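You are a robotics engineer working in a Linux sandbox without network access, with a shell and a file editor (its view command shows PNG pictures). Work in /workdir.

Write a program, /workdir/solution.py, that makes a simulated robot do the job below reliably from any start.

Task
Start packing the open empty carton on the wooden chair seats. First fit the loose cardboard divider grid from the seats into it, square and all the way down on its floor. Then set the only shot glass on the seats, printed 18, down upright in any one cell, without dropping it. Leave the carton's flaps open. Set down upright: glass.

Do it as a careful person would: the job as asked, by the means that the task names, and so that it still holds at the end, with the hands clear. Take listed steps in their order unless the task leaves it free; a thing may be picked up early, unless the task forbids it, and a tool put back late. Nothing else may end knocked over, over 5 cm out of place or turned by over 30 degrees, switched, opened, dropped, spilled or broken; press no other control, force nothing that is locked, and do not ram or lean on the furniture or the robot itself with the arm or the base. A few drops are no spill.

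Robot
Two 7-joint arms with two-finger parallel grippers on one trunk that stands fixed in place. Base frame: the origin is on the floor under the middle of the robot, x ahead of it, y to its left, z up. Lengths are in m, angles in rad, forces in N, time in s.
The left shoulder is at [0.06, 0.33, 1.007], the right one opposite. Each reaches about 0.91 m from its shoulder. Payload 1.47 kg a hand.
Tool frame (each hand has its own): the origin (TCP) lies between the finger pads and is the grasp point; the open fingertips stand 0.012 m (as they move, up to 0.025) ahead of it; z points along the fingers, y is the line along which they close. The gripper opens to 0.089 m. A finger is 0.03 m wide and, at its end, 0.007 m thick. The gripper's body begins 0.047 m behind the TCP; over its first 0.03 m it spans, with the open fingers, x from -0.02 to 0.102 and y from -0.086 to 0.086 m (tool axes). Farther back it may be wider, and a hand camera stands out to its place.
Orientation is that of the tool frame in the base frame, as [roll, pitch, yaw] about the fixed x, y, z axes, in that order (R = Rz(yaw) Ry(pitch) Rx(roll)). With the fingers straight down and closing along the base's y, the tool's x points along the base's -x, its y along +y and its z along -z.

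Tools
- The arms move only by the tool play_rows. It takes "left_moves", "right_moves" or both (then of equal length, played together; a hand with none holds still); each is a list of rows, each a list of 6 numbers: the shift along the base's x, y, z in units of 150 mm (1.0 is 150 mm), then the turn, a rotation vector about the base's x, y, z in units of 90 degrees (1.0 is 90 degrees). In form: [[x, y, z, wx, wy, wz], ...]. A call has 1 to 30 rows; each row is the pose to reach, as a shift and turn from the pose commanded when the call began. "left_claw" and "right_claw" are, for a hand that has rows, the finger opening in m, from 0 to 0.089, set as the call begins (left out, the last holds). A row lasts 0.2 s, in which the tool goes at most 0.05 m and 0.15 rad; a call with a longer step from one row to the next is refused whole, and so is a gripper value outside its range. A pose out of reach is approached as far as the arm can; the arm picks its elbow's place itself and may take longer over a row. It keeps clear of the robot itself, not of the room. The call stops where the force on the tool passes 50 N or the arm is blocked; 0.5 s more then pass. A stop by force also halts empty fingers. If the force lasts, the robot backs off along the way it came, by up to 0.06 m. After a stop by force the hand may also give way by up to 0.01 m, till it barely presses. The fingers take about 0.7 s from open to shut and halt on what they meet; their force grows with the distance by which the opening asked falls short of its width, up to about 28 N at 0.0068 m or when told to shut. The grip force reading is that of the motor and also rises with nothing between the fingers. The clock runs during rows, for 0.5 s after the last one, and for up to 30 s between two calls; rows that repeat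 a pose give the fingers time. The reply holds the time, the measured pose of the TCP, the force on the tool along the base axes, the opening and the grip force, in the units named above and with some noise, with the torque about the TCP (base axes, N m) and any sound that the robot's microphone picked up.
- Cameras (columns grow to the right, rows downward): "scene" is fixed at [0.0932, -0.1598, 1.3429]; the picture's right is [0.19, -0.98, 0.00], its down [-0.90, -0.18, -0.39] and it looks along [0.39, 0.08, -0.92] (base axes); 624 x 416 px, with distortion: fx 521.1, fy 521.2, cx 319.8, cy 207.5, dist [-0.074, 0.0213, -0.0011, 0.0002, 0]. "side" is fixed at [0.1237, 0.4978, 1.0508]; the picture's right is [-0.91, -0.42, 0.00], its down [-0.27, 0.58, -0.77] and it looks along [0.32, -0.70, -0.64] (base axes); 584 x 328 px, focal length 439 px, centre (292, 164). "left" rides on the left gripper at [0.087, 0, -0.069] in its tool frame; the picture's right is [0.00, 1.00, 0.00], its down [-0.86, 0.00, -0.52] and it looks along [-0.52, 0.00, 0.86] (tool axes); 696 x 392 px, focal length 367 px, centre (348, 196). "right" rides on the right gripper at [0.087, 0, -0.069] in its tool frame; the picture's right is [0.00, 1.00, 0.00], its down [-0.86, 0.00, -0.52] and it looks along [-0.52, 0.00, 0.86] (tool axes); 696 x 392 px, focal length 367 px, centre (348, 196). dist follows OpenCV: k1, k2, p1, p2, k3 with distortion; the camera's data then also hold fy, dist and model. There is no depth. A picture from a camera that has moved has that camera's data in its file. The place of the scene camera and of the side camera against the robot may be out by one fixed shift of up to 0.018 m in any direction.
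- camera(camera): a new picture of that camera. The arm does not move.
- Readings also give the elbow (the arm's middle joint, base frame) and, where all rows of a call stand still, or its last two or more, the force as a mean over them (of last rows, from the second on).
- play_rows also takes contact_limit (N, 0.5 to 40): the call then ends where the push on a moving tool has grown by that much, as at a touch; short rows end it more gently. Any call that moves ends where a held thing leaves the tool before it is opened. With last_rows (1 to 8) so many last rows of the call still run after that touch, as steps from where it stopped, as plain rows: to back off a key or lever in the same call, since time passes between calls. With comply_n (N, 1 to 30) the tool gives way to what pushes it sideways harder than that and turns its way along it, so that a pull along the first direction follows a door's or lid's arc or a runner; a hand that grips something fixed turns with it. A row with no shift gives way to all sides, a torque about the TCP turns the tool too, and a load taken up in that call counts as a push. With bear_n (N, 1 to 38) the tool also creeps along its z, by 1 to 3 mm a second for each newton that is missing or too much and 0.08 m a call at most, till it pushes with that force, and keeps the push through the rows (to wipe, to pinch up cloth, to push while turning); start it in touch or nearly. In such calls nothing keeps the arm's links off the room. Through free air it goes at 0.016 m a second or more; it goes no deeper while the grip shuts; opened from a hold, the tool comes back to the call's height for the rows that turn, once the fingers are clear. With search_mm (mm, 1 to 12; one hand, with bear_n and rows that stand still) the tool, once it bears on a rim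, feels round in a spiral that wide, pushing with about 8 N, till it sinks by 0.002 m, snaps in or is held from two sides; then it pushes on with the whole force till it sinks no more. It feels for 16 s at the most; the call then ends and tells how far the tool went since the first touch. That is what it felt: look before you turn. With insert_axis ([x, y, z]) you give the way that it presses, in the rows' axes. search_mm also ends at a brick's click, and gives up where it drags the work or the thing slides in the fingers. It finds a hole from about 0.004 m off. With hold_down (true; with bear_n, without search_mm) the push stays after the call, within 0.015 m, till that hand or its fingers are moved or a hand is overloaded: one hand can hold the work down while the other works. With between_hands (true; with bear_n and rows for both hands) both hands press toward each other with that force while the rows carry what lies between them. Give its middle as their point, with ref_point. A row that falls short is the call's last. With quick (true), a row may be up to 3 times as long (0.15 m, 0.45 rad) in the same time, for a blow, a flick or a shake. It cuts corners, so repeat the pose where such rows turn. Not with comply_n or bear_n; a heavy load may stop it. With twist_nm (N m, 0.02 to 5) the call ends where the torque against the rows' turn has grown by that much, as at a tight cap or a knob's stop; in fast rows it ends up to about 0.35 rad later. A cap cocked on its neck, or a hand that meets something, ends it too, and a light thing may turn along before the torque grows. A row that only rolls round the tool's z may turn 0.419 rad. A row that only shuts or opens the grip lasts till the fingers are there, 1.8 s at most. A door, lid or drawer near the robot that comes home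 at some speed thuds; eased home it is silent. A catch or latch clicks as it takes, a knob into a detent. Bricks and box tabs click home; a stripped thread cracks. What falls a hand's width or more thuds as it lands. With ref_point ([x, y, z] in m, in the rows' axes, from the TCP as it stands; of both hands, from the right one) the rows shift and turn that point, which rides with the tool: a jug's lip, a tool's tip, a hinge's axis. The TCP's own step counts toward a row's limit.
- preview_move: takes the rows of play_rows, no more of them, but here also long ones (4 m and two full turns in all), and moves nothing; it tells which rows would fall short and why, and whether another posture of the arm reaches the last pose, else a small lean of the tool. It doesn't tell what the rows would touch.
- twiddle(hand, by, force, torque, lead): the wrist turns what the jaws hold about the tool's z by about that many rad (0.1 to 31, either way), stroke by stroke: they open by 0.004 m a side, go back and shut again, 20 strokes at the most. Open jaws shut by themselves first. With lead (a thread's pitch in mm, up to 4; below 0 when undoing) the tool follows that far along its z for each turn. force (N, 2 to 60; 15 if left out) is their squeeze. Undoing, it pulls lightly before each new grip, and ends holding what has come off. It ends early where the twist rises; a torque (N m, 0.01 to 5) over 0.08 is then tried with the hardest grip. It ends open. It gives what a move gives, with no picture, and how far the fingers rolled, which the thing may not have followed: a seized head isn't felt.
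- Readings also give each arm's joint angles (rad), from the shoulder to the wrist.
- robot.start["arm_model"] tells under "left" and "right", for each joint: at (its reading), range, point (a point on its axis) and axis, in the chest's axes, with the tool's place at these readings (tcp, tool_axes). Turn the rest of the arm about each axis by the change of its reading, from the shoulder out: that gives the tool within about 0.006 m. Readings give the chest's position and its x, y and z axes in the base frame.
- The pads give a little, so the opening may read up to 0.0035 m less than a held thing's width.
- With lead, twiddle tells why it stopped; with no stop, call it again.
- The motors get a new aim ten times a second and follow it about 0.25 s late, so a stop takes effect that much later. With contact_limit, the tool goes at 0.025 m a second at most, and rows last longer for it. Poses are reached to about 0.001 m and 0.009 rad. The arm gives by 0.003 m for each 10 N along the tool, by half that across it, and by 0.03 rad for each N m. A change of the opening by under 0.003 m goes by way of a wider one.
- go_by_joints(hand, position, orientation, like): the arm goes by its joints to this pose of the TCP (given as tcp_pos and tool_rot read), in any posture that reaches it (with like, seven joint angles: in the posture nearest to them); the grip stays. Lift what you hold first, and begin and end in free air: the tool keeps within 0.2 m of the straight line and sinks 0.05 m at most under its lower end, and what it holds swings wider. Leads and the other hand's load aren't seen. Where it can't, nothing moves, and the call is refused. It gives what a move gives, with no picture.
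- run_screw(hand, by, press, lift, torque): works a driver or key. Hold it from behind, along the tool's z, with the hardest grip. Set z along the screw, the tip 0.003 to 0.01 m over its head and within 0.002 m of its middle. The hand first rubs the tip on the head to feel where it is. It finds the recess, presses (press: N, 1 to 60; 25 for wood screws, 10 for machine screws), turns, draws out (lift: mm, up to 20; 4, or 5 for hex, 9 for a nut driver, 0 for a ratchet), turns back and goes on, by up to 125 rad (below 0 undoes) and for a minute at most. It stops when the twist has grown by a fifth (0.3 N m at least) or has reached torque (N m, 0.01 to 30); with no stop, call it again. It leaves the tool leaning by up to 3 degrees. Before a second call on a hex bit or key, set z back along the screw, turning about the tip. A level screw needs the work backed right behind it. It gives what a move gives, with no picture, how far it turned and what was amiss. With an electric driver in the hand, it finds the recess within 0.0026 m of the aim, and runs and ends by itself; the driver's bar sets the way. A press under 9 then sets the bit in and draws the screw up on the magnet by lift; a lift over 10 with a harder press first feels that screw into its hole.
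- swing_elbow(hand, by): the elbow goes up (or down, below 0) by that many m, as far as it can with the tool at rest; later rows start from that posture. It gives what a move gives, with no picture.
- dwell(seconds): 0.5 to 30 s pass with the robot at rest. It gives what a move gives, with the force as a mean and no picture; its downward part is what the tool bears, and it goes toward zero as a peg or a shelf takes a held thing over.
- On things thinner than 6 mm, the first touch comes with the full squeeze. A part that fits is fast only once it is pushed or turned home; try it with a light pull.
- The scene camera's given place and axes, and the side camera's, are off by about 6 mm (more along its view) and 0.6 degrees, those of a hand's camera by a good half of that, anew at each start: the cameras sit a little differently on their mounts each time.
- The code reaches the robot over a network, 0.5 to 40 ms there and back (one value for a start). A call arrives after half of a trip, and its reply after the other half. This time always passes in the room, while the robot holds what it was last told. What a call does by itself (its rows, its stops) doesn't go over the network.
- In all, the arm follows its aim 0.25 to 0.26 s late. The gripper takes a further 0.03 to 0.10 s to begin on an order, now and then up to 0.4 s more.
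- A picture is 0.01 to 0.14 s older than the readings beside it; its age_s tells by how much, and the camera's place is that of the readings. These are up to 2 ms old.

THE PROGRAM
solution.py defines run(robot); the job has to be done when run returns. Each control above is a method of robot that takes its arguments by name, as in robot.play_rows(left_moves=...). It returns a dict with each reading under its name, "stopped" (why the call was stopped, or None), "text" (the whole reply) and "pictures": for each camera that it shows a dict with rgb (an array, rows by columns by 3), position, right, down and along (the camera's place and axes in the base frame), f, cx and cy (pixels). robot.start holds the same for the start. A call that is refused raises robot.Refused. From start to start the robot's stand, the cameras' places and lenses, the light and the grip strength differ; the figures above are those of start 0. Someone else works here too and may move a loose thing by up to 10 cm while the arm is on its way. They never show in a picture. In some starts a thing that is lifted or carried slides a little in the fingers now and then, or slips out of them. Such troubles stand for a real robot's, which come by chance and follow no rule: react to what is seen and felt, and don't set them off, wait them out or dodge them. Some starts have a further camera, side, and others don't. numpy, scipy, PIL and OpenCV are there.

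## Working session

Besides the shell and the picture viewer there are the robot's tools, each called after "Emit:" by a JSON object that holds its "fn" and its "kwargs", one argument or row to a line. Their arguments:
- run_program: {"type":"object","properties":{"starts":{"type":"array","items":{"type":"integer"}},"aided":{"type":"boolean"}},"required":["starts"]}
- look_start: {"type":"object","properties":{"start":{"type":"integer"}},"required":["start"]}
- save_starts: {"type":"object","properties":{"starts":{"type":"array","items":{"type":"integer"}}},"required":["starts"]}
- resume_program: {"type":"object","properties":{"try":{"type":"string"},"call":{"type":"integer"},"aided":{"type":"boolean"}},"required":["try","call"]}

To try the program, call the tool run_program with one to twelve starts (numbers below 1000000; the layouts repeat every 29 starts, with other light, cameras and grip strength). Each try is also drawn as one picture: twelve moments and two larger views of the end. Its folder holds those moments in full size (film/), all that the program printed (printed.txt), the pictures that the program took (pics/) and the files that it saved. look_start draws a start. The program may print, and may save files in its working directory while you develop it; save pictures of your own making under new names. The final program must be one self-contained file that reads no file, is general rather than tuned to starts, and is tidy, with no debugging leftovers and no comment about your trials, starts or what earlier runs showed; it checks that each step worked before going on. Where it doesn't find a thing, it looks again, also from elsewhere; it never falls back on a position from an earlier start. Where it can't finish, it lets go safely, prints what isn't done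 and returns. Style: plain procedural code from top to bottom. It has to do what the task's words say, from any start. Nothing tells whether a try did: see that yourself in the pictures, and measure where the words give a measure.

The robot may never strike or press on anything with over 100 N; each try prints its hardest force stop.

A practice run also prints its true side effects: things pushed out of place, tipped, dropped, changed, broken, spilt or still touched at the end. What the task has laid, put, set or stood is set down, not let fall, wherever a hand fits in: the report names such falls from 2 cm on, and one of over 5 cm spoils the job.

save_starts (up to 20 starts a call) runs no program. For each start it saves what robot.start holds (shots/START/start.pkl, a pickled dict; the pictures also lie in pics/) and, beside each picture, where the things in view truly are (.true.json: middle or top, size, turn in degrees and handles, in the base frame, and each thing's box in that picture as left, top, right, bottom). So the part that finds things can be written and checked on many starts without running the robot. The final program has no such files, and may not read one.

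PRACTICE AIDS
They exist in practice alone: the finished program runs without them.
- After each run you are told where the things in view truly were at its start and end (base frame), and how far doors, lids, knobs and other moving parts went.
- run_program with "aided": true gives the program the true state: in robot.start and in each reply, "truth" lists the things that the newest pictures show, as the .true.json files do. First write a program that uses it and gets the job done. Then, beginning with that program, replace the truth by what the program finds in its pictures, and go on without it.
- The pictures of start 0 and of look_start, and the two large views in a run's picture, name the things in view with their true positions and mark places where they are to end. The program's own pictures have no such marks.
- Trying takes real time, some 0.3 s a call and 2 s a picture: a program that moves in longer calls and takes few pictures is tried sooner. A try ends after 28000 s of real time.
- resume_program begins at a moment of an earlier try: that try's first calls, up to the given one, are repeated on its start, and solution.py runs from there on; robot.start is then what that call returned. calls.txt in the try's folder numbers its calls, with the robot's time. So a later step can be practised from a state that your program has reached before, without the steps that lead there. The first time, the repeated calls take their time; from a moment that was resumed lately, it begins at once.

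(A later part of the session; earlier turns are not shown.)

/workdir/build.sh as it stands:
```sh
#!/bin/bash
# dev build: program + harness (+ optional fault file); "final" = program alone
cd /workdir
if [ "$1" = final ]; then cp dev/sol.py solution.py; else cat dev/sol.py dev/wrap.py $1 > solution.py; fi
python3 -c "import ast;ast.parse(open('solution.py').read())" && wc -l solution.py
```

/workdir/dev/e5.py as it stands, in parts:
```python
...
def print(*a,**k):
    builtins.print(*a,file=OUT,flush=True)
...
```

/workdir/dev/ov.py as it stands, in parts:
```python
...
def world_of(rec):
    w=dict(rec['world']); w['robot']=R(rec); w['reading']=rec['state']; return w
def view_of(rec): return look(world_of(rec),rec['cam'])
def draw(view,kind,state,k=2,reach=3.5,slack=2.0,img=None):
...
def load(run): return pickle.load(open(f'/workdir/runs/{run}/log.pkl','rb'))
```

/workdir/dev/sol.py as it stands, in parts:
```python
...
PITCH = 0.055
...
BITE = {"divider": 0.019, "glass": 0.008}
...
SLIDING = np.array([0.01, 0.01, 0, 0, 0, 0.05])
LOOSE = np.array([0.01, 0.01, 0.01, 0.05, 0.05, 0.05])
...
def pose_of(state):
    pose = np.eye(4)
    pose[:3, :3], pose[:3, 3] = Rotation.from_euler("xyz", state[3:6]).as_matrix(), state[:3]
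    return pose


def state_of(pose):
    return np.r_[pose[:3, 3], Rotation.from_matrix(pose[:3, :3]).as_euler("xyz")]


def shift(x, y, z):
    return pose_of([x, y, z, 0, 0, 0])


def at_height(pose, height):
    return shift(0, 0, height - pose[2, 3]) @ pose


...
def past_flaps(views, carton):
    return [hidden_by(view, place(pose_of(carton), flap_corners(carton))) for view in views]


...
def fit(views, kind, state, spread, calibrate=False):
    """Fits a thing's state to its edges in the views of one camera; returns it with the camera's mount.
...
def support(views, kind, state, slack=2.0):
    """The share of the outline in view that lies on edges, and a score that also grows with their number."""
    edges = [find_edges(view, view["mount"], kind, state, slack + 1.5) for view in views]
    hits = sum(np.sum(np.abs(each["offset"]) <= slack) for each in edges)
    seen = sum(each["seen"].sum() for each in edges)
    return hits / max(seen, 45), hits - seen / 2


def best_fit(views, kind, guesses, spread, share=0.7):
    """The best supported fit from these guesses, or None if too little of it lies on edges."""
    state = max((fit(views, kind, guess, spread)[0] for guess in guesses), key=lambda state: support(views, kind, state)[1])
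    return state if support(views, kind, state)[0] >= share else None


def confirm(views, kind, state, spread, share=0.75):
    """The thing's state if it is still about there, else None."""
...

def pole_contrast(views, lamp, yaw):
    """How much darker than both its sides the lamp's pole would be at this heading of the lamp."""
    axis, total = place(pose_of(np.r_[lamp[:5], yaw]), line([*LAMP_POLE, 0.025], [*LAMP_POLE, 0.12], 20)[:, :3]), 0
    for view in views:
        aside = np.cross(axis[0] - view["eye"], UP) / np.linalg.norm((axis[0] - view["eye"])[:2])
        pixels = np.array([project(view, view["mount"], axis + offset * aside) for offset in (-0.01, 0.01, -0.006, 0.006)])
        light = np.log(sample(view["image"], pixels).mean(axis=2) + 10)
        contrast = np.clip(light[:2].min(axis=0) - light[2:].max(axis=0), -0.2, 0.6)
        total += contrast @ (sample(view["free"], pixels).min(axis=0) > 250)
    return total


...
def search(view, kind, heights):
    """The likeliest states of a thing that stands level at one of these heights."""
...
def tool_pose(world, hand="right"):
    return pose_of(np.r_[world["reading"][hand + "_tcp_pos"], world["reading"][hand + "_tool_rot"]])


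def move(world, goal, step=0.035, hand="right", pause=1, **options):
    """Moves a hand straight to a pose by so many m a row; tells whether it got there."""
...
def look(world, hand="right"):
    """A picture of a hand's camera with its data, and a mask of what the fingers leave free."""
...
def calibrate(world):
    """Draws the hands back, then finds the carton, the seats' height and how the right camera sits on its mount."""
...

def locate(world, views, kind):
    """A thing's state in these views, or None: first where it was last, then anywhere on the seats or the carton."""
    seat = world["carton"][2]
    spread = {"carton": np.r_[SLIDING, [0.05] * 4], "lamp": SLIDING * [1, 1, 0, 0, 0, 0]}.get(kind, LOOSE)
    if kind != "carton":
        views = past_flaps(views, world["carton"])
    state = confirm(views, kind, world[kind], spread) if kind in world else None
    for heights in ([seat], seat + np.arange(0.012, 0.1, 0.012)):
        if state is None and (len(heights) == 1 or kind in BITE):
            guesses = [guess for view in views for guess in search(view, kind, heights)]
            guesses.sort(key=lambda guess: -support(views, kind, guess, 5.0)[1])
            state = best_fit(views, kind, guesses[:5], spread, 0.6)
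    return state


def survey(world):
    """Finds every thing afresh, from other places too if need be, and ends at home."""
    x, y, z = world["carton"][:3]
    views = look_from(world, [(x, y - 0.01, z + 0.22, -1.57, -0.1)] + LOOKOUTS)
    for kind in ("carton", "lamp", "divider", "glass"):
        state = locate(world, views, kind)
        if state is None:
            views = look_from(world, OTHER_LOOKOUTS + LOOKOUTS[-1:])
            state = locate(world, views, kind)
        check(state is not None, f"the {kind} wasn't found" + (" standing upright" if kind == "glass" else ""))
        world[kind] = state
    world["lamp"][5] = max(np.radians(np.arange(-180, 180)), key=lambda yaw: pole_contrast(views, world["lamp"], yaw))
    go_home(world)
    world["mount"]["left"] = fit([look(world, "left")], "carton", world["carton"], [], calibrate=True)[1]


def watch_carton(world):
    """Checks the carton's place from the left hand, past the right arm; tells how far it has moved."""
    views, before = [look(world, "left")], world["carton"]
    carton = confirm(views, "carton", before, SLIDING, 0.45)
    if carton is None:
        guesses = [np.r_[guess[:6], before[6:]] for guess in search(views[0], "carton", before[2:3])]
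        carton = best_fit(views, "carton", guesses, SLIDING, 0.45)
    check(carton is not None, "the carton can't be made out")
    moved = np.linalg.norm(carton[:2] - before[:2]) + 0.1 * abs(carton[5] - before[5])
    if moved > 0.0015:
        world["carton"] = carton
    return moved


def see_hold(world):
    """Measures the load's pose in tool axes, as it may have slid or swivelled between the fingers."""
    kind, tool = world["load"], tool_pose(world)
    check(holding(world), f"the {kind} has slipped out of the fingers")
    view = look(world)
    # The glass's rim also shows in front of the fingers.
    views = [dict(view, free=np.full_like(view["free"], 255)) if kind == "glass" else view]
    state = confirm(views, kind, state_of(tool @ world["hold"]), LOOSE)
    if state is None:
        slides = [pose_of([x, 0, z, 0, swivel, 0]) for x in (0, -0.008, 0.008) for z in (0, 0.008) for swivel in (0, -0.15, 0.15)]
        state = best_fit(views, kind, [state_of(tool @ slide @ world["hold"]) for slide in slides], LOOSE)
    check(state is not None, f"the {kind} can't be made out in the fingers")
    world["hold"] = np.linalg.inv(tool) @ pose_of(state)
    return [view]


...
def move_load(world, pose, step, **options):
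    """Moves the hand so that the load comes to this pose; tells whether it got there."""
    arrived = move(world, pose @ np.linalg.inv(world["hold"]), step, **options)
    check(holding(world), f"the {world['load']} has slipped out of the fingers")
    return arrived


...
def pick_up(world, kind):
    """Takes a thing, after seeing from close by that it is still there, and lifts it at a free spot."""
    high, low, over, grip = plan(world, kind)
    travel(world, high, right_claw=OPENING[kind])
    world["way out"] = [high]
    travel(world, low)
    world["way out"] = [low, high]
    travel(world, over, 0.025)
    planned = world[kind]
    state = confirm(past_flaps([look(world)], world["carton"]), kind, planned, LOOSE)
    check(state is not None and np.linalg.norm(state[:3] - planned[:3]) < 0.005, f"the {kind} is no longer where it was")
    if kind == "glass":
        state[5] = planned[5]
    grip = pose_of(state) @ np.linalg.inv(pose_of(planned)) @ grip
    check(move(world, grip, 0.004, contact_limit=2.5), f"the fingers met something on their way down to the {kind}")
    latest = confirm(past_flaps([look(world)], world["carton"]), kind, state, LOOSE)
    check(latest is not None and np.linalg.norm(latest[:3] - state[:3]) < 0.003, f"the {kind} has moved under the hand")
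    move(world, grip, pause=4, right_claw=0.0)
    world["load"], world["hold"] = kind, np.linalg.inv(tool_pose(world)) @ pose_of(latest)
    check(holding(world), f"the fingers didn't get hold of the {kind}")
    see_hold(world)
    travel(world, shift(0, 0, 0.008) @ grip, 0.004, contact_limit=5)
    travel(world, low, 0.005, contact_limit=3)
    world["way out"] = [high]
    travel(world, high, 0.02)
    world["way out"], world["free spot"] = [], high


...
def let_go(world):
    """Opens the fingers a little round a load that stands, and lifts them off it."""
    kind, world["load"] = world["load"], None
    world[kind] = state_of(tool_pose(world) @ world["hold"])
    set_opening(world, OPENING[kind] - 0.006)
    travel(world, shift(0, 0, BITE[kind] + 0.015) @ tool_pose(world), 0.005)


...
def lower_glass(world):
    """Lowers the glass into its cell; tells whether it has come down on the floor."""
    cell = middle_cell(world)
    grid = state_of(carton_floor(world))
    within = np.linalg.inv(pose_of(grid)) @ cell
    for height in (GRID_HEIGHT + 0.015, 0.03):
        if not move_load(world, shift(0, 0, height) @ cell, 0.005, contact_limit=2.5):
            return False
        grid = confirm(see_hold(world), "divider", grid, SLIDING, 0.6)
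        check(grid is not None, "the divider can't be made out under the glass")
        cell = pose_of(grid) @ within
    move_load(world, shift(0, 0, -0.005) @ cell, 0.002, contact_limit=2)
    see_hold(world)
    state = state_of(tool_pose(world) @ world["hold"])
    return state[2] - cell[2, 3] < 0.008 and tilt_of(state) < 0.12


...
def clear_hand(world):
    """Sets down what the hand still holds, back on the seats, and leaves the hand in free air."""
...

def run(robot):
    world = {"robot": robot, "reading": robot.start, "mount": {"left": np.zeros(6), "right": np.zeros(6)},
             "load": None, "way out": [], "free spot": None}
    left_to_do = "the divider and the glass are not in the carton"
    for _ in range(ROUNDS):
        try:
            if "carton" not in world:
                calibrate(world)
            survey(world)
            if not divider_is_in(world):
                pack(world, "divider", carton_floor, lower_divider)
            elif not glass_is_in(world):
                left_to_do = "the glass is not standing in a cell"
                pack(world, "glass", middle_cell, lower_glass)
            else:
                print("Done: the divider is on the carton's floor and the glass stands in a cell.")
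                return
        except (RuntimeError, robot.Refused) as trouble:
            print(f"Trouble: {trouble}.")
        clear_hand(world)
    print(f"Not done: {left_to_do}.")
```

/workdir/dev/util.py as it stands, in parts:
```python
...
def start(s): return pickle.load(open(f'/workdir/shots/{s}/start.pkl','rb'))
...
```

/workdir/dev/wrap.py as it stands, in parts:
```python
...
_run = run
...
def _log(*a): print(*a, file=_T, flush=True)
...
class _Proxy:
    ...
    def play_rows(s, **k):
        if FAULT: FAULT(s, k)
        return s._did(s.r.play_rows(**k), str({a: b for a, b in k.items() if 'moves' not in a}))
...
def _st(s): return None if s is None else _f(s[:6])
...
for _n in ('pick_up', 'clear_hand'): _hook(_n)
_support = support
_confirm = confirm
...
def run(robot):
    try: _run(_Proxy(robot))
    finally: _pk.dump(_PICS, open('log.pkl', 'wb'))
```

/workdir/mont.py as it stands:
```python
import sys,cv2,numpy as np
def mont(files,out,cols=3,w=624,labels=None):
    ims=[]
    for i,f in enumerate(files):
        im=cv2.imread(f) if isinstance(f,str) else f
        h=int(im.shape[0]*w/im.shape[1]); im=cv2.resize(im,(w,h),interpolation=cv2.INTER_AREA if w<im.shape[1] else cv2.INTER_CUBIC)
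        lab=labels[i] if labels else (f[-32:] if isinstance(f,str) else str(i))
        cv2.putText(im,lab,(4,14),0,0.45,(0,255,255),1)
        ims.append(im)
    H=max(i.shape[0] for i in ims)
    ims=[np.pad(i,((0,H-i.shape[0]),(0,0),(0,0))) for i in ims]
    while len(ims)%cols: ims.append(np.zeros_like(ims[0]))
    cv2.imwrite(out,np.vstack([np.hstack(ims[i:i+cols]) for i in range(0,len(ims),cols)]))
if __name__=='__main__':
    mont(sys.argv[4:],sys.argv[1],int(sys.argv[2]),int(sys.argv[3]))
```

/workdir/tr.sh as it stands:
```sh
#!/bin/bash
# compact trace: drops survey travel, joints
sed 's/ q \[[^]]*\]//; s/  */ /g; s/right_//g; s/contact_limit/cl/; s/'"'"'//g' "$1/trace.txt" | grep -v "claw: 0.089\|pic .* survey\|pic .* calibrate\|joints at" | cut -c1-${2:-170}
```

```bash
cd /workdir && python3 - <<'E'
s=open('dev/sol.py').read()
old=s[s.index('def best_fit('):s.index('def pole_contrast(')]
new='''def best_fit(views, kind, guesses, spread, share=0.75):
    """The best supported fit from these guesses, or None if too little of it lies on edges."""
    states = [fit(views, kind, guess, spread)[0] for guess in guesses]
    if kind == "divider":
        # A grid also matches fairly well one cell off.
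        states = [state_of(pose_of(state) @ shift(x * PITCH, y * PITCH, 0))
                  for state in states for x in (0, -1, 1) for y in (0, -1, 1)]
    state = max(states, key=lambda state: support(views, kind, state)[1])
    return state if support(views, kind, state)[0] >= share else None


def still_there(views, kind, state, tolerance, share=0.75):
    """A thing's exact state, which has to be within tolerance of this one."""
    found = best_fit(views, kind, [state], LOOSE, share)
    check(found is not None and np.linalg.norm(found[:3] - state[:3]) < tolerance, f"the {kind} is no longer where it was")
    return found


'''
s=s.replace(old,new)
old=s[s.index('def locate('):s.index('def survey(')]
new='''def locate(world, views, kind):
    """A thing's state in these views, or None; what isn't on the seats may have come to lie on the carton."""
    seat = world["carton"][2]
    spread = {"carton": np.r_[SLIDING, [0.05] * 4], "lamp": SLIDING * [1, 1, 0, 0, 0, 0]}.get(kind, LOOSE)
    if kind != "carton":
        views = past_flaps(views, world["carton"])
    for heights in ([seat], seat + np.arange(0.012, 0.1, 0.012)):
        guesses = [guess for view in views for guess in search(view, kind, heights)]
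        guesses.sort(key=lambda guess: -support(views, kind, guess, 5.0)[1])
        state = best_fit(views, kind, guesses[:4] + ([world[kind]] if kind in world else []), spread)
        if state is not None or kind not in BITE:
            break
    return state


'''
s=s.replace(old,new)
s=s.replace('confirm(views, "carton", before, SLIDING, 0.45)','best_fit(views, "carton", [before], SLIDING, 0.6)')
s=s.replace('best_fit(views, "carton", guesses, SLIDING, 0.45)','best_fit(views, "carton", guesses + [before], SLIDING, 0.5)')
s=s.replace('confirm(views, kind, state_of(tool @ world["hold"]), LOOSE)','best_fit(views, kind, [state_of(tool @ world["hold"])], LOOSE, 0.8)')
s=s.replace('for slide in slides], LOOSE)','for slide in slides], LOOSE, 0.7)')
old=s[s.index('    planned = world[kind]\n'):s.index('    move(world, grip, pause=4')]
new='''    planned = world[kind]
    state = still_there(past_flaps([look(world)], world["carton"]), kind, planned, 0.008)
    if kind == "glass":
        state[3:] = planned[3:]
    grip = pose_of(state) @ np.linalg.inv(pose_of(planned)) @ grip
    check(move(world, grip, 0.004, contact_limit=2.5), f"the fingers met something on their way down to the {kind}")
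    state = still_there(past_flaps([look(world)], world["carton"]), kind, state, 0.003)
'''
s=s.replace(old,new).replace("@ pose_of(latest)","@ pose_of(state)")
s=s.replace('''        grid = confirm(see_hold(world), "divider", grid, SLIDING, 0.6)
        check(grid is not None, "the divider can't be made out under the glass")
''','''        grid = still_there(see_hold(world), "divider", grid, 0.01, 0.6)
''')
open('dev/sol.py','w').write(s)
w=open('dev/wrap.py').read()
old=w[w.index('_support = support'):w.index('def run(robot)')]
new='''_best_fit = best_fit
def best_fit(views, kind, guesses, spread, share=0.75):
    s = _best_fit(views, kind, guesses, spread, 0); sup = support(views, kind, s)
    _log('   fit', kind, 'ok' if sup[0] >= share else 'NO', _st(s), np.round(sup, 2).tolist()); return s if sup[0] >= share else None
_check = check
def check(c, m):
    if not c: _log('!!', m)
    _check(c, m)
PRELUDE = None
'''
w=w.replace(old,new).replace("    try: _run(_Proxy(robot))","    import os; _log(os.getcwd())\n    try:\n        p = _Proxy(robot)\n        if PRELUDE: PRELUDE(p)\n        _run(p)")
open('dev/wrap.py','w').write(w)
E
grep -n confirm dev/sol.py; python3 - <<'E'
import pickle,glob
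for i in range(17,40):
    s=pickle.load(open(f'/workdir/shots/{i}/start.pkl','rb')); print(i,s['right_tcp_pos'],s['left_tcp_pos'],end=' | ')
E
head -3 runs/011_start6/calls.txt | cut -c1-200
```

```text
17 [0.4273, -0.3744, 0.6555] [0.5183, 0.1044, 0.7137] | 18 [0.3843, -0.2578, 0.7133] [0.5635, 0.0645, 0.7134] | 19 [0.4145, -0.3484, 0.6923] [0.5647, 0.0473, 0.6743] | 20 [0.3927, -0.3245, 0.6941] [0.5842, 0.0935, 0.6849] | 21 [0.4088, -0.3298, 0.6386] [0.4606, 0.0468, 0.7097] | 22 [0.3714, -0.2761, 0.6657] [0.598, 0.1204, 0.7018] | 23 [0.466, -0.288, 0.6532] [0.5051, 0.0949, 0.6983] | 24 [0.4285, -0.2849, 0.6506] [0.5265, 0.0585, 0.6811] | 25 [0.4415, -0.3789, 0.6744] [0.4794, 0.1237, 0.6559] | 26 [0.3969, -0.238, 0.6503] [0.6512, 0.1029, 0.7204] | 27 [0.3461, -0.3074, 0.6464] [0.603, 0.1274, 0.6499] | 28 [0.3859, -0.2562, 0.6767] [0.6365, 0.0926, 0.7371] | 29 [0.3893, -0.2508, 0.7155] [0.5309, 0.08, 0.6849] | 30 [0.3699, -0.2778, 0.6769] [0.6482, 0.1006, 0.7372] | 31 [0.4276, -0.2913, 0.7335] [0.523, 0.0419, 0.6751] | 32 [0.4017, -0.3682, 0.7138] [0.6104, 0.0731, 0.6557] | 33 [0.459, -0.4112, 0.6293] [0.4626, -0.0099, 0.7144] | 34 [0.3747, -0.2716, 0.6945] [0.4547, 0.0861, 0.7236] | 35 [0.3644, -0.3317, 0.7193] [0.5842, 0.1015, 0.7045] | 36 [0.4314, -0.359, 0.6429] [0.5565, 0.0856, 0.7331] | 37 [0.3574, -0.294, 0.6326] [0.4908, 0.1067, 0.699] | 38 [0.3662, -0.3295, 0.6506] [0.5711, 0.0732, 0.7138] | 39 [0.4299, -0.4074, 0.7334] [0.4626, 0.0148, 0.7307] | 1 2.8 s play_rows
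2 3.7 s play_rows
3 5.4 s play_rows
```

```bash
cd /workdir && cat > dev/mkfault.py <<'E'
"""usage: mkfault.py "{17:[('move','glass',.088,-.048,0)], ...}"  -> dev/fault.py (test harness only)"""
import sys,pickle
S=eval(sys.argv[1]); K={}
for i,v in S.items(): K[tuple(pickle.load(open(f'/workdir/shots/{i}/start.pkl','rb'))['right_tcp_pos'])]=v
open('/workdir/dev/fault.py','w').write(f'_SC = {K!r}\n'+'''
_S = []; _N = {}
def PRELUDE(p):
    _S.extend(min(_SC.items(), key=lambda kv: np.linalg.norm(np.subtract(kv[0], p.start['right_tcp_pos'])))[1]); _log('SCENARIO', _S)
    world = {"robot": p, "reading": p.start, "mount": {"left": np.zeros(6), "right": np.zeros(6)}, "load": None, "way out": [], "free spot": None}
    moves = [s for s in _S if s[0] == 'move']
    _N['off'] = True
    for _, kind, dx, dy, dyaw in moves:
        for _ in range(3):
            try:
                if 'carton' not in world: calibrate(world)
                survey(world); pick_up(world, kind); break
            except RuntimeError: clear_hand(world)
        nominal = world['carton'][:2] + {'glass': (-.08, -.44), 'divider': (0, -.26)}[kind]
        goal = pose_of([*(nominal + (dx, dy)), world['carton'][2], 0, 0, level_yaw(world) + dyaw])
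        move_load(world, shift(0, 0, .07) @ pose_of([*(tool_pose(world) @ world['hold'])[:2, 3], *state_of(goal)[2:]]), .02) if kind == 'glass' else None
        move_load(world, shift(0, 0, .03 if kind == 'glass' else .075) @ pose_of([*(tool_pose(world) @ world['hold'])[:2, 3], *state_of(goal)[2:]]), .02)
        move_load(world, shift(0, 0, .03 if kind == 'glass' else .01) @ goal, .01)
        move_load(world, shift(0, 0, -.004) @ goal, .003, contact_limit=2)
        let_go(world)
        move(world, shift(-dx if dx > 0 else 0, -dy, 0.01) @ tool_pose(world), .02)
        move(world, at_height(tool_pose(world), .62), .02)
    p.start = dict(p.start, **{k: v for k, v in p.last.items() if k != 'arm_model'}); _N['off'] = False; _log('PRELUDE DONE')
def level_yaw(world): return state_of(tool_pose(world) @ world['hold'])[5]
def FAULT(p, k):
    w = _W.get('w')
    if _N.get('off') or not w or not w['load']: return
    n = _N[w['load']] = _N.get(w['load'], 0) + 1
    for s in _S:
        if s[0] == 'drop' and s[1:3] == (w['load'], n):
            _log('FAULT drop'); k['right_claw'] = p.last['right_width'] + 0.006; _N['shut'] = True
            r = p.r.play_rows(right_moves=[[0] * 6] * 2, right_claw=k['right_claw']); k['right_claw'] = 0.0
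        if s[0] == 'slide' and s[1:3] == (w['load'], n):
            _log('FAULT slide'); w['hold'] = pose_of(s[3]) @ w['hold']
''')
E
python3 dev/mkfault.py "{17:[('move','glass',.07,-.045,0)],18:[('move','glass',-.03,-.075,0)],19:[('move','divider',.06,-.03,.15)],20:[('drop','divider',2)],21:[('drop','glass',2)],22:[('drop','divider',4)]}" && ./build.sh dev/fault.py
```

```text
942 solution.py
```

Emit:
{"fn": "run_program", "kwargs": {
  "starts": [17,18,19,20,21,22],
  "aided": true
}}

```text
start 17: the program ran to its end; ended at 318 s after 144 calls; force stops 0; side effects: none; picture: runs/012_start17/film.png
truly, at the start (base frame, m): divider middle [0.5, -0.19, 0.41], turned 180.0 degrees; carton A top [0.5, 0.07, 0.385], turned 180.0 degrees; glass middle [0.42, -0.37, 0.413], turned 180.0 degrees; ring light head middle [0.602, -0.385, 0.813], turned to 0.0 degrees (shut -55.0, open 8.0); carton a narrow flap middle [0.5, 0.184, 0.463], turned to 160.0 degrees (shut 0.0, open 170.0); carton a far dust flap middle [0.618, 0.07, 0.468], turned to 112.0 degrees (shut 0.0, open 125.0); ring light middle [0.628, -0.359, 0.556], turned 180.0 degrees; carton a near dust flap middle [0.382, 0.07, 0.468], turned to 112.0 degrees (shut 0.0, open 125.0); ring light power button middle [0.584, -0.372, 0.406], slid to -0.0 (shut 0.0, open 0.002); carton a wide flap middle [0.5, -0.061, 0.469], turned to 160.4 degrees (shut 0.0, open 170.0); small flat carton middle [0.491, -0.672, 0.71], turned 178.0 degrees; left wooden chair middle [0.628, 0.134, 0.495], turned 178.0 degrees; small flat carton middle [0.492, -0.671, 0.719], turned 179.0 degrees; small flat carton middle [0.493, -0.673, 0.715], turned 179.0 degrees; small flat carton middle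 [0.493, -0.673, 0.724], turned 178.0 degrees; carton middle [0.5, 0.07, 0.416], turned 180.0 degrees
truly, at the end (base frame, m): divider middle [0.503, 0.075, 0.413], turned -180.0 degrees; carton A top [0.504, 0.076, 0.385], turned -180.0 degrees; glass middle [0.476, 0.076, 0.416], turned 180.0 degrees; carton a wide flap middle [0.504, -0.055, 0.469], turned to 160.5 degrees (shut 0.0, open 170.0); ring light head middle [0.602, -0.385, 0.813], turned to 0.1 degrees (shut -55.0, open 8.0); carton a near dust flap middle [0.386, 0.076, 0.468], turned to 112.0 degrees (shut 0.0, open 125.0); glass middle [0.595, 0.6, 0.781], turned -85.0 degrees; ring light middle [0.628, -0.359, 0.556], turned 180.0 degrees; ring light power button middle [0.584, -0.372, 0.406], slid to -0.0 (shut 0.0, open 0.002); right wooden chair middle [0.61, -0.289, 0.495], turned 178.0 degrees; carton a narrow flap middle [0.504, 0.19, 0.463], turned to 160.0 degrees (shut 0.0, open 170.0)
truly, parts that move: ring light head turns from -55 (shut) to 8 (open) degrees: 0 at the start, 0 to 0.1 on the way, 0.1 at the end; carton a narrow flap turns from 0 (shut) to 170 (open) degrees: 160 at the start, 160 to 160 on the way, 160 at the end; carton a far dust flap turns from 0 (shut) to 125 (open) degrees: 112 at the start, 112 to 112 on the way, 112 at the end; carton a near dust flap turns from 0 (shut) to 125 (open) degrees: 112 at the start, 112 to 112 on the way, 112 at the end; ring light power button slides from 0 (shut) to 2 (open) mm: -0 at the start, -0 to -0 on the way, -0 at the end; carton a wide flap turns from 0 (shut) to 170 (open) degrees: 160.4 at the start, 160.4 to 160.5 on the way, 160.5 at the end; second cabinet door turns from 0 (shut) to 92 (open) degrees: 89.8 at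 the start, 89.8 to 89.8 on the way, 89.8 at the end; bottom cabinet door turns from 0 (shut) to 92 (open) degrees: -0 at the start, -0 to -0 on the way, -0 at the end
Done: the divider is on the carton's floor and the glass stands in a cell.

start 18: the program ran to its end; ended at 517 s after 224 calls; force stops 0; side effects: none; picture: runs/012_start18/film.png
truly, at the start (base frame, m): divider middle [0.45, -0.19, 0.41], turned -180.0 degrees; carton A top [0.45, 0.07, 0.385], turned -180.0 degrees; glass middle [0.37, -0.37, 0.413], turned -180.0 degrees; ring light head middle [0.552, -0.385, 0.813], turned to 0.0 degrees (shut -55.0, open 8.0); carton a far dust flap middle [0.568, 0.07, 0.468], turned to 112.0 degrees (shut 0.0, open 125.0); left wooden chair middle [0.578, 0.134, 0.495], turned 178.0 degrees; carton a wide flap middle [0.45, -0.061, 0.469], turned to 160.4 degrees (shut 0.0, open 170.0); carton a narrow flap middle [0.45, 0.184, 0.463], turned to 160.0 degrees (shut 0.0, open 170.0); carton middle [0.45, 0.07, 0.416], turned -180.0 degrees; carton a near dust flap middle [0.332, 0.07, 0.468], turned to 112.0 degrees (shut 0.0, open 125.0); ring light middle [0.578, -0.358, 0.556], turned 180.0 degrees; right wooden chair middle [0.56, -0.289, 0.495], turned 178.0 degrees; smallest bag pack middle [0.633, 0.275, 0.438]; ring light power button middle [0.534, -0.372, 0.406], slid to -0.0 (shut 0.0, open 0.002); short bag pack middle [0.62, 0.27, 0.422], turned -94.0 degrees; medium bag pack middle [0.61, 0.267, 0.406], turned -88.0 degrees
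truly, at the end (base frame, m): divider middle [0.454, 0.075, 0.413], turned 180.0 degrees; carton A top [0.454, 0.075, 0.385], turned 180.0 degrees; glass middle [0.427, 0.077, 0.416], turned 168.0 degrees; ring light head middle [0.552, -0.385, 0.813], turned to 0.1 degrees (shut -55.0, open 8.0); carton a wide flap middle [0.454, -0.055, 0.469], turned to 160.5 degrees (shut 0.0, open 170.0); glass middle [0.545, 0.6, 0.781], turned -85.0 degrees; carton a near dust flap middle [0.336, 0.075, 0.468], turned to 112.0 degrees (shut 0.0, open 125.0); ring light middle [0.578, -0.358, 0.556], turned 180.0 degrees; right wooden chair middle [0.56, -0.289, 0.495], turned 178.0 degrees; ring light power button middle [0.534, -0.372, 0.406], slid to -0.0 (shut 0.0, open 0.002); glass middle [0.615, 0.6, 0.781], turned -73.0 degrees; carton middle [0.454, 0.075, 0.416], turned 180.0 degrees; glass middle [0.685, 0.595, 0.781], turned -87.0 degrees; carton a narrow flap middle [0.454, 0.19, 0.463], turned to 160.0 degrees (shut 0.0, open 170.0); carton a far dust flap middle [0.573, 0.075, 0.468], turned to 112.0 degrees (shut 0.0, open 125.0)
truly, parts that move: ring light head turns from -55 (shut) to 8 (open) degrees: 0 at the start, 0 to 0.1 on the way, 0.1 at the end; carton a far dust flap turns from 0 (shut) to 125 (open) degrees: 112 at the start, 112 to 112 on the way, 112 at the end; carton a wide flap turns from 0 (shut) to 170 (open) degrees: 160.4 at the start, 160.4 to 160.5 on the way, 160.5 at the end; carton a narrow flap turns from 0 (shut) to 170 (open) degrees: 160 at the start, 160 to 160 on the way, 160 at the end; carton a near dust flap turns from 0 (shut) to 125 (open) degrees: 112 at the start, 112 to 112 on the way, 112 at the end; ring light power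 button slides from 0 (shut) to 2 (open) mm: -0 at the start, -0 to -0 on the way, -0 at the end; second cabinet door turns from 0 (shut) to 92 (open) degrees: 89.8 at the start, 89.8 to 89.8 on the way, 89.8 at the end; bottom cabinet door turns from 0 (shut) to 92 (open) degrees: -0 at the start, -0 to -0 on the way, -0 at the end
Trouble: the glass is no longer where it was.
Trouble: the glass is no longer where it was.
Trouble: the glass is no longer where it was.
Done: the divider is on the carton's floor and the glass stands in a cell.

start 19: the program ran to its end; ended at 315 s after 143 calls; force stops 0; side effects: none; picture: runs/012_start19/film.png
truly, at the start (base frame, m): divider middle [0.5, -0.24, 0.41], turned -180.0 degrees; carton A top [0.5, 0.02, 0.385], turned -180.0 degrees; glass middle [0.42, -0.42, 0.413], turned -180.0 degrees; carton a far dust flap middle [0.618, 0.02, 0.468], turned to 112.0 degrees (shut 0.0, open 125.0); carton a narrow flap middle [0.5, 0.134, 0.463], turned to 160.0 degrees (shut 0.0, open 170.0); ring light head middle [0.602, -0.435, 0.813], turned to 0.0 degrees (shut -55.0, open 8.0); left wooden chair middle [0.628, 0.084, 0.495], turned 178.0 degrees; carton a wide flap middle [0.5, -0.111, 0.469], turned to 160.4 degrees (shut 0.0, open 170.0); carton a near dust flap middle [0.382, 0.02, 0.468], turned to 112.0 degrees (shut 0.0, open 125.0); carton middle [0.5, 0.02, 0.416], turned -180.0 degrees; smallest bag pack middle [0.683, 0.225, 0.438]; ring light middle [0.628, -0.408, 0.556], turned 180.0 degrees; short bag pack middle [0.67, 0.22, 0.422], turned -94.0 degrees; medium bag pack middle [0.66, 0.217, 0.406], turned -88.0 degrees; ring light power button middle [0.584, -0.422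, 0.406], slid to -0.0 (shut 0.0, open 0.002); long bag pack middle [0.656, 0.215, 0.39], turned -92.0 degrees
truly, at the end (base frame, m): divider middle [0.504, 0.025, 0.413], turned 180.0 degrees; carton A top [0.504, 0.024, 0.385], turned 180.0 degrees; glass middle [0.476, 0.024, 0.416], turned 180.0 degrees; carton a wide flap middle [0.504, -0.106, 0.469], turned to 160.5 degrees (shut 0.0, open 170.0); carton a near dust flap middle [0.386, 0.025, 0.468], turned to 112.0 degrees (shut 0.0, open 125.0); glass middle [0.595, 0.55, 0.781], turned -85.0 degrees; ring light head middle [0.602, -0.435, 0.813], turned to 0.1 degrees (shut -55.0, open 8.0); carton middle [0.504, 0.024, 0.416], turned 180.0 degrees; right wooden chair middle [0.61, -0.339, 0.495], turned 178.0 degrees; ring light power button middle [0.584, -0.422, 0.406], slid to -0.0 (shut 0.0, open 0.002); ring light middle [0.628, -0.408, 0.556], turned 180.0 degrees; carton a far dust flap middle [0.623, 0.024, 0.468], turned to 112.0 degrees (shut 0.0, open 125.0)
truly, parts that move: carton a far dust flap turns from 0 (shut) to 125 (open) degrees: 112 at the start, 112 to 112 on the way, 112 at the end; carton a narrow flap turns from 0 (shut) to 170 (open) degrees: 160 at the start, 160 to 160 on the way, 160 at the end; ring light head turns from -55 (shut) to 8 (open) degrees: 0 at the start, 0 to 0.1 on the way, 0.1 at the end; carton a wide flap turns from 0 (shut) to 170 (open) degrees: 160.4 at the start, 160.4 to 160.5 on the way, 160.5 at the end; carton a near dust flap turns from 0 (shut) to 125 (open) degrees: 112 at the start, 112 to 112 on the way, 112 at the end; ring light power button slides from 0 (shut) to 2 (open) mm: -0 at the start, -0 to -0 on the way, -0 at the end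; second cabinet door turns from 0 (shut) to 92 (open) degrees: 89.8 at the start, 89.8 to 89.8 on the way, 89.8 at the end; bottom cabinet door turns from 0 (shut) to 92 (open) degrees: -0 at the start, -0 to -0 on the way, -0 at the end
Done: the divider is on the carton's floor and the glass stands in a cell.

start 20: the program ran to its end; ended at 221 s after 100 calls; force stops 0; side effects: none; picture: runs/012_start20/film.png
truly, at the start (base frame, m): divider middle [0.5, -0.19, 0.41], turned 180.0 degrees; carton A top [0.5, 0.07, 0.385], turned 180.0 degrees; glass middle [0.42, -0.37, 0.413], turned 180.0 degrees; carton a far dust flap middle [0.618, 0.07, 0.468], turned to 112.0 degrees (shut 0.0, open 125.0); ring light head middle [0.602, -0.385, 0.813], turned to 0.0 degrees (shut -55.0, open 8.0); carton a narrow flap middle [0.5, 0.184, 0.463], turned to 160.0 degrees (shut 0.0, open 170.0); left wooden chair middle [0.628, 0.134, 0.495], turned 178.0 degrees; carton a wide flap middle [0.5, -0.061, 0.469], turned to 160.4 degrees (shut 0.0, open 170.0); carton middle [0.5, 0.07, 0.416], turned 180.0 degrees; carton a near dust flap middle [0.382, 0.07, 0.468], turned to 112.0 degrees (shut 0.0, open 125.0); smallest bag pack middle [0.683, 0.275, 0.438]; short bag pack middle [0.67, 0.27, 0.422], turned -94.0 degrees; ring light middle [0.628, -0.359, 0.556], turned 180.0 degrees; medium bag pack middle [0.66, 0.267, 0.406], turned -88.0 degrees; long bag pack middle [0.656, 0.265, 0.39], turned -92.0 degrees; ring light power button middle [0.584, -0.372, 0.406], slid to -0.0 (shut 0.0, open 0.002)
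truly, at the end (base frame, m): divider middle [0.504, 0.074, 0.413], turned 180.0 degrees; carton A top [0.504, 0.074, 0.385], turned -180.0 degrees; glass middle [0.477, 0.075, 0.416], turned -180.0 degrees; carton a wide flap middle [0.505, -0.057, 0.469], turned to 160.5 degrees (shut 0.0, open 170.0); ring light head middle [0.602, -0.385, 0.813], turned to 0.1 degrees (shut -55.0, open 8.0); carton a near dust flap middle [0.386, 0.074, 0.468], turned to 112.0 degrees (shut 0.0, open 125.0); glass middle [0.595, 0.6, 0.781], turned -85.0 degrees; ring light middle [0.628, -0.359, 0.556], turned 180.0 degrees; ring light power button middle [0.584, -0.372, 0.406], slid to -0.0 (shut 0.0, open 0.002); right wooden chair middle [0.61, -0.289, 0.495], turned 178.0 degrees; glass middle [0.665, 0.6, 0.781], turned -73.0 degrees; carton middle [0.504, 0.074, 0.416], turned -180.0 degrees; carton a narrow flap middle [0.504, 0.188, 0.463], turned to 160.0 degrees (shut 0.0, open 170.0)
truly, parts that move: carton a far dust flap turns from 0 (shut) to 125 (open) degrees: 112 at the start, 112 to 112 on the way, 112 at the end; ring light head turns from -55 (shut) to 8 (open) degrees: 0 at the start, 0 to 0.1 on the way, 0.1 at the end; carton a narrow flap turns from 0 (shut) to 170 (open) degrees: 160 at the start, 160 to 160 on the way, 160 at the end; carton a wide flap turns from 0 (shut) to 170 (open) degrees: 160.4 at the start, 160.4 to 160.5 on the way, 160.5 at the end; carton a near dust flap turns from 0 (shut) to 125 (open) degrees: 112 at the start, 112 to 112 on the way, 112 at the end; ring light power button slides from 0 (shut) to 2 (open) mm: -0 at the start, -0 to -0 on the way, -0 at the end; second cabinet door turns from 0 (shut) to 92 (open)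 degrees: 89.8 at the start, 89.8 to 89.8 on the way, 89.8 at the end; bottom cabinet door turns from 0 (shut) to 92 (open) degrees: -0 at the start, -0 to -0 on the way, -0 at the end
Done: the divider is on the carton's floor and the glass stands in a cell.

start 21: the program ran to its end; ended at 455 s after 190 calls; force stops 0; side effects: none; picture: runs/012_start21/film.png
truly, at the start (base frame, m): divider middle [0.5, -0.19, 0.41], turned -180.0 degrees; carton A top [0.5, 0.07, 0.385], turned -180.0 degrees; glass middle [0.42, -0.37, 0.413], turned -180.0 degrees; carton a near dust flap middle [0.382, 0.07, 0.468], turned to 112.0 degrees (shut 0.0, open 125.0); carton a wide flap middle [0.5, -0.061, 0.469], turned to 160.4 degrees (shut 0.0, open 170.0); ring light head middle [0.602, -0.385, 0.813], turned to 0.0 degrees (shut -55.0, open 8.0); carton a narrow flap middle [0.5, 0.184, 0.463], turned to 160.0 degrees (shut 0.0, open 170.0); ring light middle [0.628, -0.358, 0.556], turned 180.0 degrees; carton a far dust flap middle [0.618, 0.07, 0.468], turned to 112.0 degrees (shut 0.0, open 125.0); ring light power button middle [0.584, -0.372, 0.406], slid to -0.0 (shut 0.0, open 0.002); carton middle [0.5, 0.07, 0.416], turned -180.0 degrees; right wooden chair middle [0.61, -0.289, 0.495], turned 178.0 degrees; left wooden chair middle [0.628, 0.134, 0.495], turned 178.0 degrees; small flat carton middle [0.492, -0.671, 0.71], turned 178.0 degrees; small flat carton middle [0.493, -0.671, 0.719], turned 179.0 degrees; small flat carton middle [0.493, -0.673, 0.715], turned 179.0 degrees
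truly, at the end (base frame, m): divider middle [0.504, 0.073, 0.413], turned -180.0 degrees; carton A top [0.504, 0.074, 0.385], turned -180.0 degrees; glass middle [0.404, -0.446, 0.413], turned -178.0 degrees; ring light middle [0.628, -0.358, 0.556], turned 180.0 degrees; ring light power button middle [0.584, -0.372, 0.406], slid to -0.0 (shut 0.0, open 0.002); second cabinet door middle [0.265, -0.668, 0.637], turned to 89.8 degrees (shut 0.0, open 92.0); small flat carton middle [0.492, -0.671, 0.71], turned 178.0 degrees; small flat carton middle [0.493, -0.673, 0.715], turned 179.0 degrees; small flat carton middle [0.493, -0.671, 0.719], turned 179.0 degrees; small flat carton middle [0.493, -0.673, 0.724], turned 178.0 degrees; small flat carton middle [0.494, -0.673, 0.729], turned 179.0 degrees; small flat carton middle [0.494, -0.672, 0.734], turned 178.0 degrees; small flat carton middle [0.494, -0.671, 0.739], turned 179.0 degrees; small flat carton middle [0.492, -0.671, 0.744], turned 179.0 degrees; small flat carton middle [0.494, -0.674, 0.749], turned 179.0 degrees; small flat carton middle [0.492, -0.671, 0.754], turned 178.0 degrees
truly, parts that move: carton a near dust flap turns from 0 (shut) to 125 (open) degrees: 112 at the start, 112 to 112 on the way, 112 at the end; carton a wide flap turns from 0 (shut) to 170 (open) degrees: 160.4 at the start, 160.4 to 160.5 on the way, 160.5 at the end; ring light head turns from -55 (shut) to 8 (open) degrees: 0 at the start, 0 to 0 on the way, 0 at the end; carton a narrow flap turns from 0 (shut) to 170 (open) degrees: 160 at the start, 160 to 160 on the way, 160 at the end; carton a far dust flap turns from 0 (shut) to 125 (open) degrees: 112 at the start, 112 to 112 on the way, 112 at the end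; ring light power button slides from 0 (shut) to 2 (open) mm: -0 at the start, -0 to -0 on the way, -0 at the end; second cabinet door turns from 0 (shut) to 92 (open) degrees: 89.8 at the start, 89.8 to 89.8 on the way, 89.8 at the end; bottom cabinet door turns from 0 (shut) to 92 (open) degrees: -0 at the start, -0 to -0 on the way, -0 at the end
Trouble: the glass is no longer where it was.
Trouble: the glass is no longer where it was.
Trouble: the glass is no longer where it was.
Trouble: the glass is no longer where it was.
Trouble: the glass is no longer where it was.
Trouble: the glass is no longer where it was.
Trouble: the glass is no longer where it was.
Not done: the glass is not standing in a cell.

start 22: the program ran to its end; ended at 292 s after 134 calls; force stops 0; side effects: none; picture: runs/012_start22/film.png
truly, at the start (base frame, m): divider middle [0.5, -0.19, 0.41], turned 180.0 degrees; carton A top [0.5, 0.07, 0.385], turned 180.0 degrees; glass middle [0.42, -0.37, 0.413], turned 180.0 degrees; carton a far dust flap middle [0.618, 0.07, 0.468], turned to 112.0 degrees (shut 0.0, open 125.0); left wooden chair middle [0.628, 0.134, 0.495], turned 178.0 degrees; carton a narrow flap middle [0.5, 0.184, 0.463], turned to 160.0 degrees (shut 0.0, open 170.0); ring light head middle [0.602, -0.385, 0.813], turned to 0.0 degrees (shut -55.0, open 8.0); carton a wide flap middle [0.5, -0.061, 0.469], turned to 160.4 degrees (shut 0.0, open 170.0); smallest bag pack middle [0.683, 0.275, 0.438]; carton middle [0.5, 0.07, 0.416], turned 180.0 degrees; carton a near dust flap middle [0.382, 0.07, 0.468], turned to 112.0 degrees (shut 0.0, open 125.0); short bag pack middle [0.67, 0.27, 0.422], turned -94.0 degrees; medium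 bag pack middle [0.66, 0.267, 0.406], turned -88.0 degrees; ring light middle [0.628, -0.359, 0.556], turned 180.0 degrees; long bag pack middle [0.656, 0.265, 0.39], turned -92.0 degrees; ring light power button middle [0.584, -0.372, 0.406], slid to -0.0 (shut 0.0, open 0.002)
truly, at the end (base frame, m): divider middle [0.505, 0.073, 0.413], turned 180.0 degrees; carton A top [0.506, 0.074, 0.385], turned 180.0 degrees; glass middle [0.477, 0.074, 0.416], turned -180.0 degrees; carton a wide flap middle [0.505, -0.056, 0.469], turned to 160.5 degrees (shut 0.0, open 170.0); ring light head middle [0.602, -0.385, 0.813], turned to 0.0 degrees (shut -55.0, open 8.0); carton a near dust flap middle [0.387, 0.074, 0.468], turned to 112.0 degrees (shut 0.0, open 125.0); glass middle [0.595, 0.6, 0.781], turned -85.0 degrees; ring light middle [0.628, -0.359, 0.556], turned 180.0 degrees; ring light power button middle [0.584, -0.372, 0.406], slid to -0.0 (shut 0.0, open 0.002); right wooden chair middle [0.61, -0.289, 0.495], turned 178.0 degrees; carton a narrow flap middle [0.506, 0.189, 0.463], turned to 160.1 degrees (shut 0.0, open 170.0); carton middle [0.506, 0.074, 0.416], turned 180.0 degrees
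truly, parts that move: carton a far dust flap turns from 0 (shut) to 125 (open) degrees: 112 at the start, 112 to 112 on the way, 112 at the end; carton a narrow flap turns from 0 (shut) to 170 (open) degrees: 160 at the start, 160 to 160.1 on the way, 160.1 at the end; ring light head turns from -55 (shut) to 8 (open) degrees: 0 at the start, 0 to 0 on the way, 0 at the end; carton a wide flap turns from 0 (shut) to 170 (open) degrees: 160.4 at the start, 160.4 to 160.5 on the way, 160.5 at the end; carton a near dust flap turns from 0 (shut) to 125 (open) degrees: 112 at the start, 112 to 112 on the way, 112 at the end; ring light power button slides from 0 (shut) to 2 (open) mm: -0 at the start, -0 to -0 on the way, -0 at the end; second cabinet door turns from 0 (shut) to 92 (open) degrees: 89.8 at the start, 89.8 to 89.8 on the way, 89.8 at the end; bottom cabinet door turns from 0 (shut) to 92 (open) degrees: -0 at the start, -0 to -0 on the way, -0 at the end
Trouble: the divider has slipped out of the fingers.
Done: the divider is on the carton's floor and the glass stands in a cell.
```

```bash
cd /workdir; grep ">> plan\|TRUTH glass\|!!\|FAULT" runs/012_start21/trace.txt | cut -c1-150 | head -12; grep -B1 "!!" runs/012_start21/trace.txt | grep fit | cut -c1-120; echo; grep -B1 "!!" runs/012_start18/trace.txt | grep fit | cut -c1-120;  grep ">> plan" runs/012_start18/trace.txt | cut -c1-150
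cd dev; cat > a1.py <<'E'
from ov import *
np.set_printoptions(precision=1,suppress=True,linewidth=200)
ims=[]
for run,sel in (('012_start21',[3,4,-1]),('012_start18',[4,5,6])):
  L=load(run); pu=[i for i,r in enumerate(L) if r['tag']=='pick_up']; print(pu)
  for j in sel:
    r=L[pu[j]]; w=world_of(r); v=past_flaps([view_of(r)],w['carton'])[0]
    c=np.array(r['truth']['glass'][0]); s=np.r_[c-[0,0,.031],0,0,0]
    s=fit([v],'glass',w['glass'],LOOSE)[0]
    print(pu[j],c*1e3,w['glass']*1e3,s*1e3,np.round(support([v],'glass',s),2).tolist()); ims.append(draw(v,'glass',s)[150:,340:1050])
mont(ims,'/workdir/v/a.png',3,500,list('abcdef'))
E
python3 a1.py
```

```text
    TRUTH glass ([0.42, -0.37, 0.413], -180.0, 0)
>> plan cpu 1.7 [[500.2, -203.1, 574.6, -3141.1, 5.1, 1570.5], [500.2, -191.1, 442.8, -3141.1, 5.1, 1570.5]]
    TRUTH glass ([0.42, -0.37, 0.413], 180.0, 0)
>> plan cpu 2.0 [[420.8, -371.9, 589.3, 3141.6, 0.0, 1570.8], [420.8, -371.9, 456.7, 3141.6, 0.0, 1570.8]]
    TRUTH glass ([0.407, -0.43, 0.413], -178.0, 0)
    TRUTH glass ([0.404, -0.446, 0.413], -178.0, 0)
!! the glass is no longer where it was
>> plan cpu 1.9 [[405.7, -444.5, 589.0, 3141.6, 120.0, 1047.2], [405.7, -444.5, 457.3, 3141.6, 120.0, 1047.2]]
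!! the glass is no longer where it was
>> plan cpu 1.5 [[405.2, -444.5, 588.9, 3141.6, 120.0, 1047.2], [405.2, -444.5, 457.5, 3141.6, 120.0, 1047.2]]
!! the glass is no longer where it was
>> plan cpu 1.6 [[405.3, -444.3, 589.0, 3141.6, 120.0, 1047.2], [405.3, -444.3, 457.8, 3141.6, 120.0, 1047.2]]
   fit glass NO [423.4, -365.4, 384.9, -19.9, 4.6, -1.3] [0.3, -12.0]
   fit glass ok [405.3, -443.0, 383.9, 21.0, 0.8, 0.2] [0.97, 28.0]
   fit glass ok [403.6, -444.5, 382.8, 13.0, 13.4, -0.1] [0.85, 21.0]
   fit glass ok [405.6, -443.2, 384.3, 21.2, -1.7, 0.0] [0.93, 26.0]
   fit glass ok [405.7, -443.0, 384.2, 22.5, -1.0, 0.2] [0.87, 22.0]
   fit glass ok [403.9, -445.1, 383.0, 10.9, 12.1, -0.1] [0.92, 25.0]
   fit glass ok [405.7, -443.1, 384.0, 21.3, -3.5, -0.2] [0.97, 28.0]

   fit glass NO [371.0, -363.0, 393.6, -43.7, 1.6, -0.1] [0.33, -10.0]
   fit glass ok [340.9, -438.1, 384.3, 25.1, -3.3, 0.5] [0.87, 22.0]
   fit glass ok [340.4, -444.5, 382.9, -39.5, 5.6, -1.9] [0.92, 25.0]
   fit glass ok [340.9, -438.3, 384.2, 22.9, -2.6, 0.8] [0.88, 23.0]
>> plan cpu 1.5 [[369.4, -369.5, 588.7, 3141.6, 0.0, 1570.8], [369.4, -369.5, 458.6, 3141.6, 0.0, 1570.8]]
>> plan cpu 1.5 [[426.6, -350.4, 588.2, 3141.6, 240.0, 1570.8], [456.6, -350.4, 456.8, 3141.6, 240.0, 1570.8]]
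>> plan cpu 1.4 [[449.3, -202.2, 574.3, -3139.2, 5.6, 1568.8], [449.3, -190.2, 443.5, -3139.2, 5.6, 1568.8]]
>> plan cpu 1.4 [[340.9, -439.8, 588.3, 3141.6, 240.0, 1570.8], [340.9, -439.8, 453.0, 3141.6, 240.0, 1570.8]]
>> plan cpu 2.6 [[342.8, -444.0, 588.6, 3141.6, 120.0, 1047.2], [342.8, -444.0, 452.0, 3141.6, 120.0, 1047.2]]
>> plan cpu 1.6 [[341.9, -441.2, 588.1, 3141.6, 240.0, 1570.8], [341.9, -441.2, 450.8, 3141.6, 240.0, 1570.8]]
>> plan cpu 1.6 [[342.0, -441.5, 588.6, 3141.6, 120.0, 1047.2], [342.0, -441.5, 455.5, 3141.6, 120.0, 1047.2]]
[11, 12, 23, 29, 30, 36, 37, 43, 44, 50, 51, 57, 58, 64, 65]
29 [ 404. -446.  413.] [ 404.6 -447.1  380.8   -3.3   -3.6    0. ] [ 404.8 -449.7  384.8  -66.     0.7    0.6] [0.82, 19.0]
30 [ 404. -446.  413.] [ 404.6 -447.1  380.8   -3.3   -3.6    0. ] [ 403.7 -444.2  382.9   14.1   13.6    0. ] [0.78, 17.0]
65 [ 404. -446.  413.] [ 402.7 -445.2  382.3    5.2    9.    -0.1] [ 402.2 -448.1  380.8  -13.2   11.7    0.2] [0.92, 25.0]
[11, 17, 18, 35, 36, 47, 53, 59, 65, 66]
36 [ 341. -442.  413.] [ 343.  -445.2  377.9  -16.   -30.    -0. ] [ 343.  -445.2  377.9  -16.   -30.    -0. ] [0.0, 0.0]
47 [ 341. -442.  413.] [ 342.6 -446.7  377.   -25.2  -26.6   -0.5] [ 340.9 -438.1  384.3   25.1   -3.3    0.5] [0.87, 22.0]
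53 [ 341. -442.  413.] [ 343.3 -448.4  375.6  -32.9  -28.9   -0.7] [ 340.4 -444.5  382.9  -39.5    5.6   -1.9] [0.92, 25.0]
```

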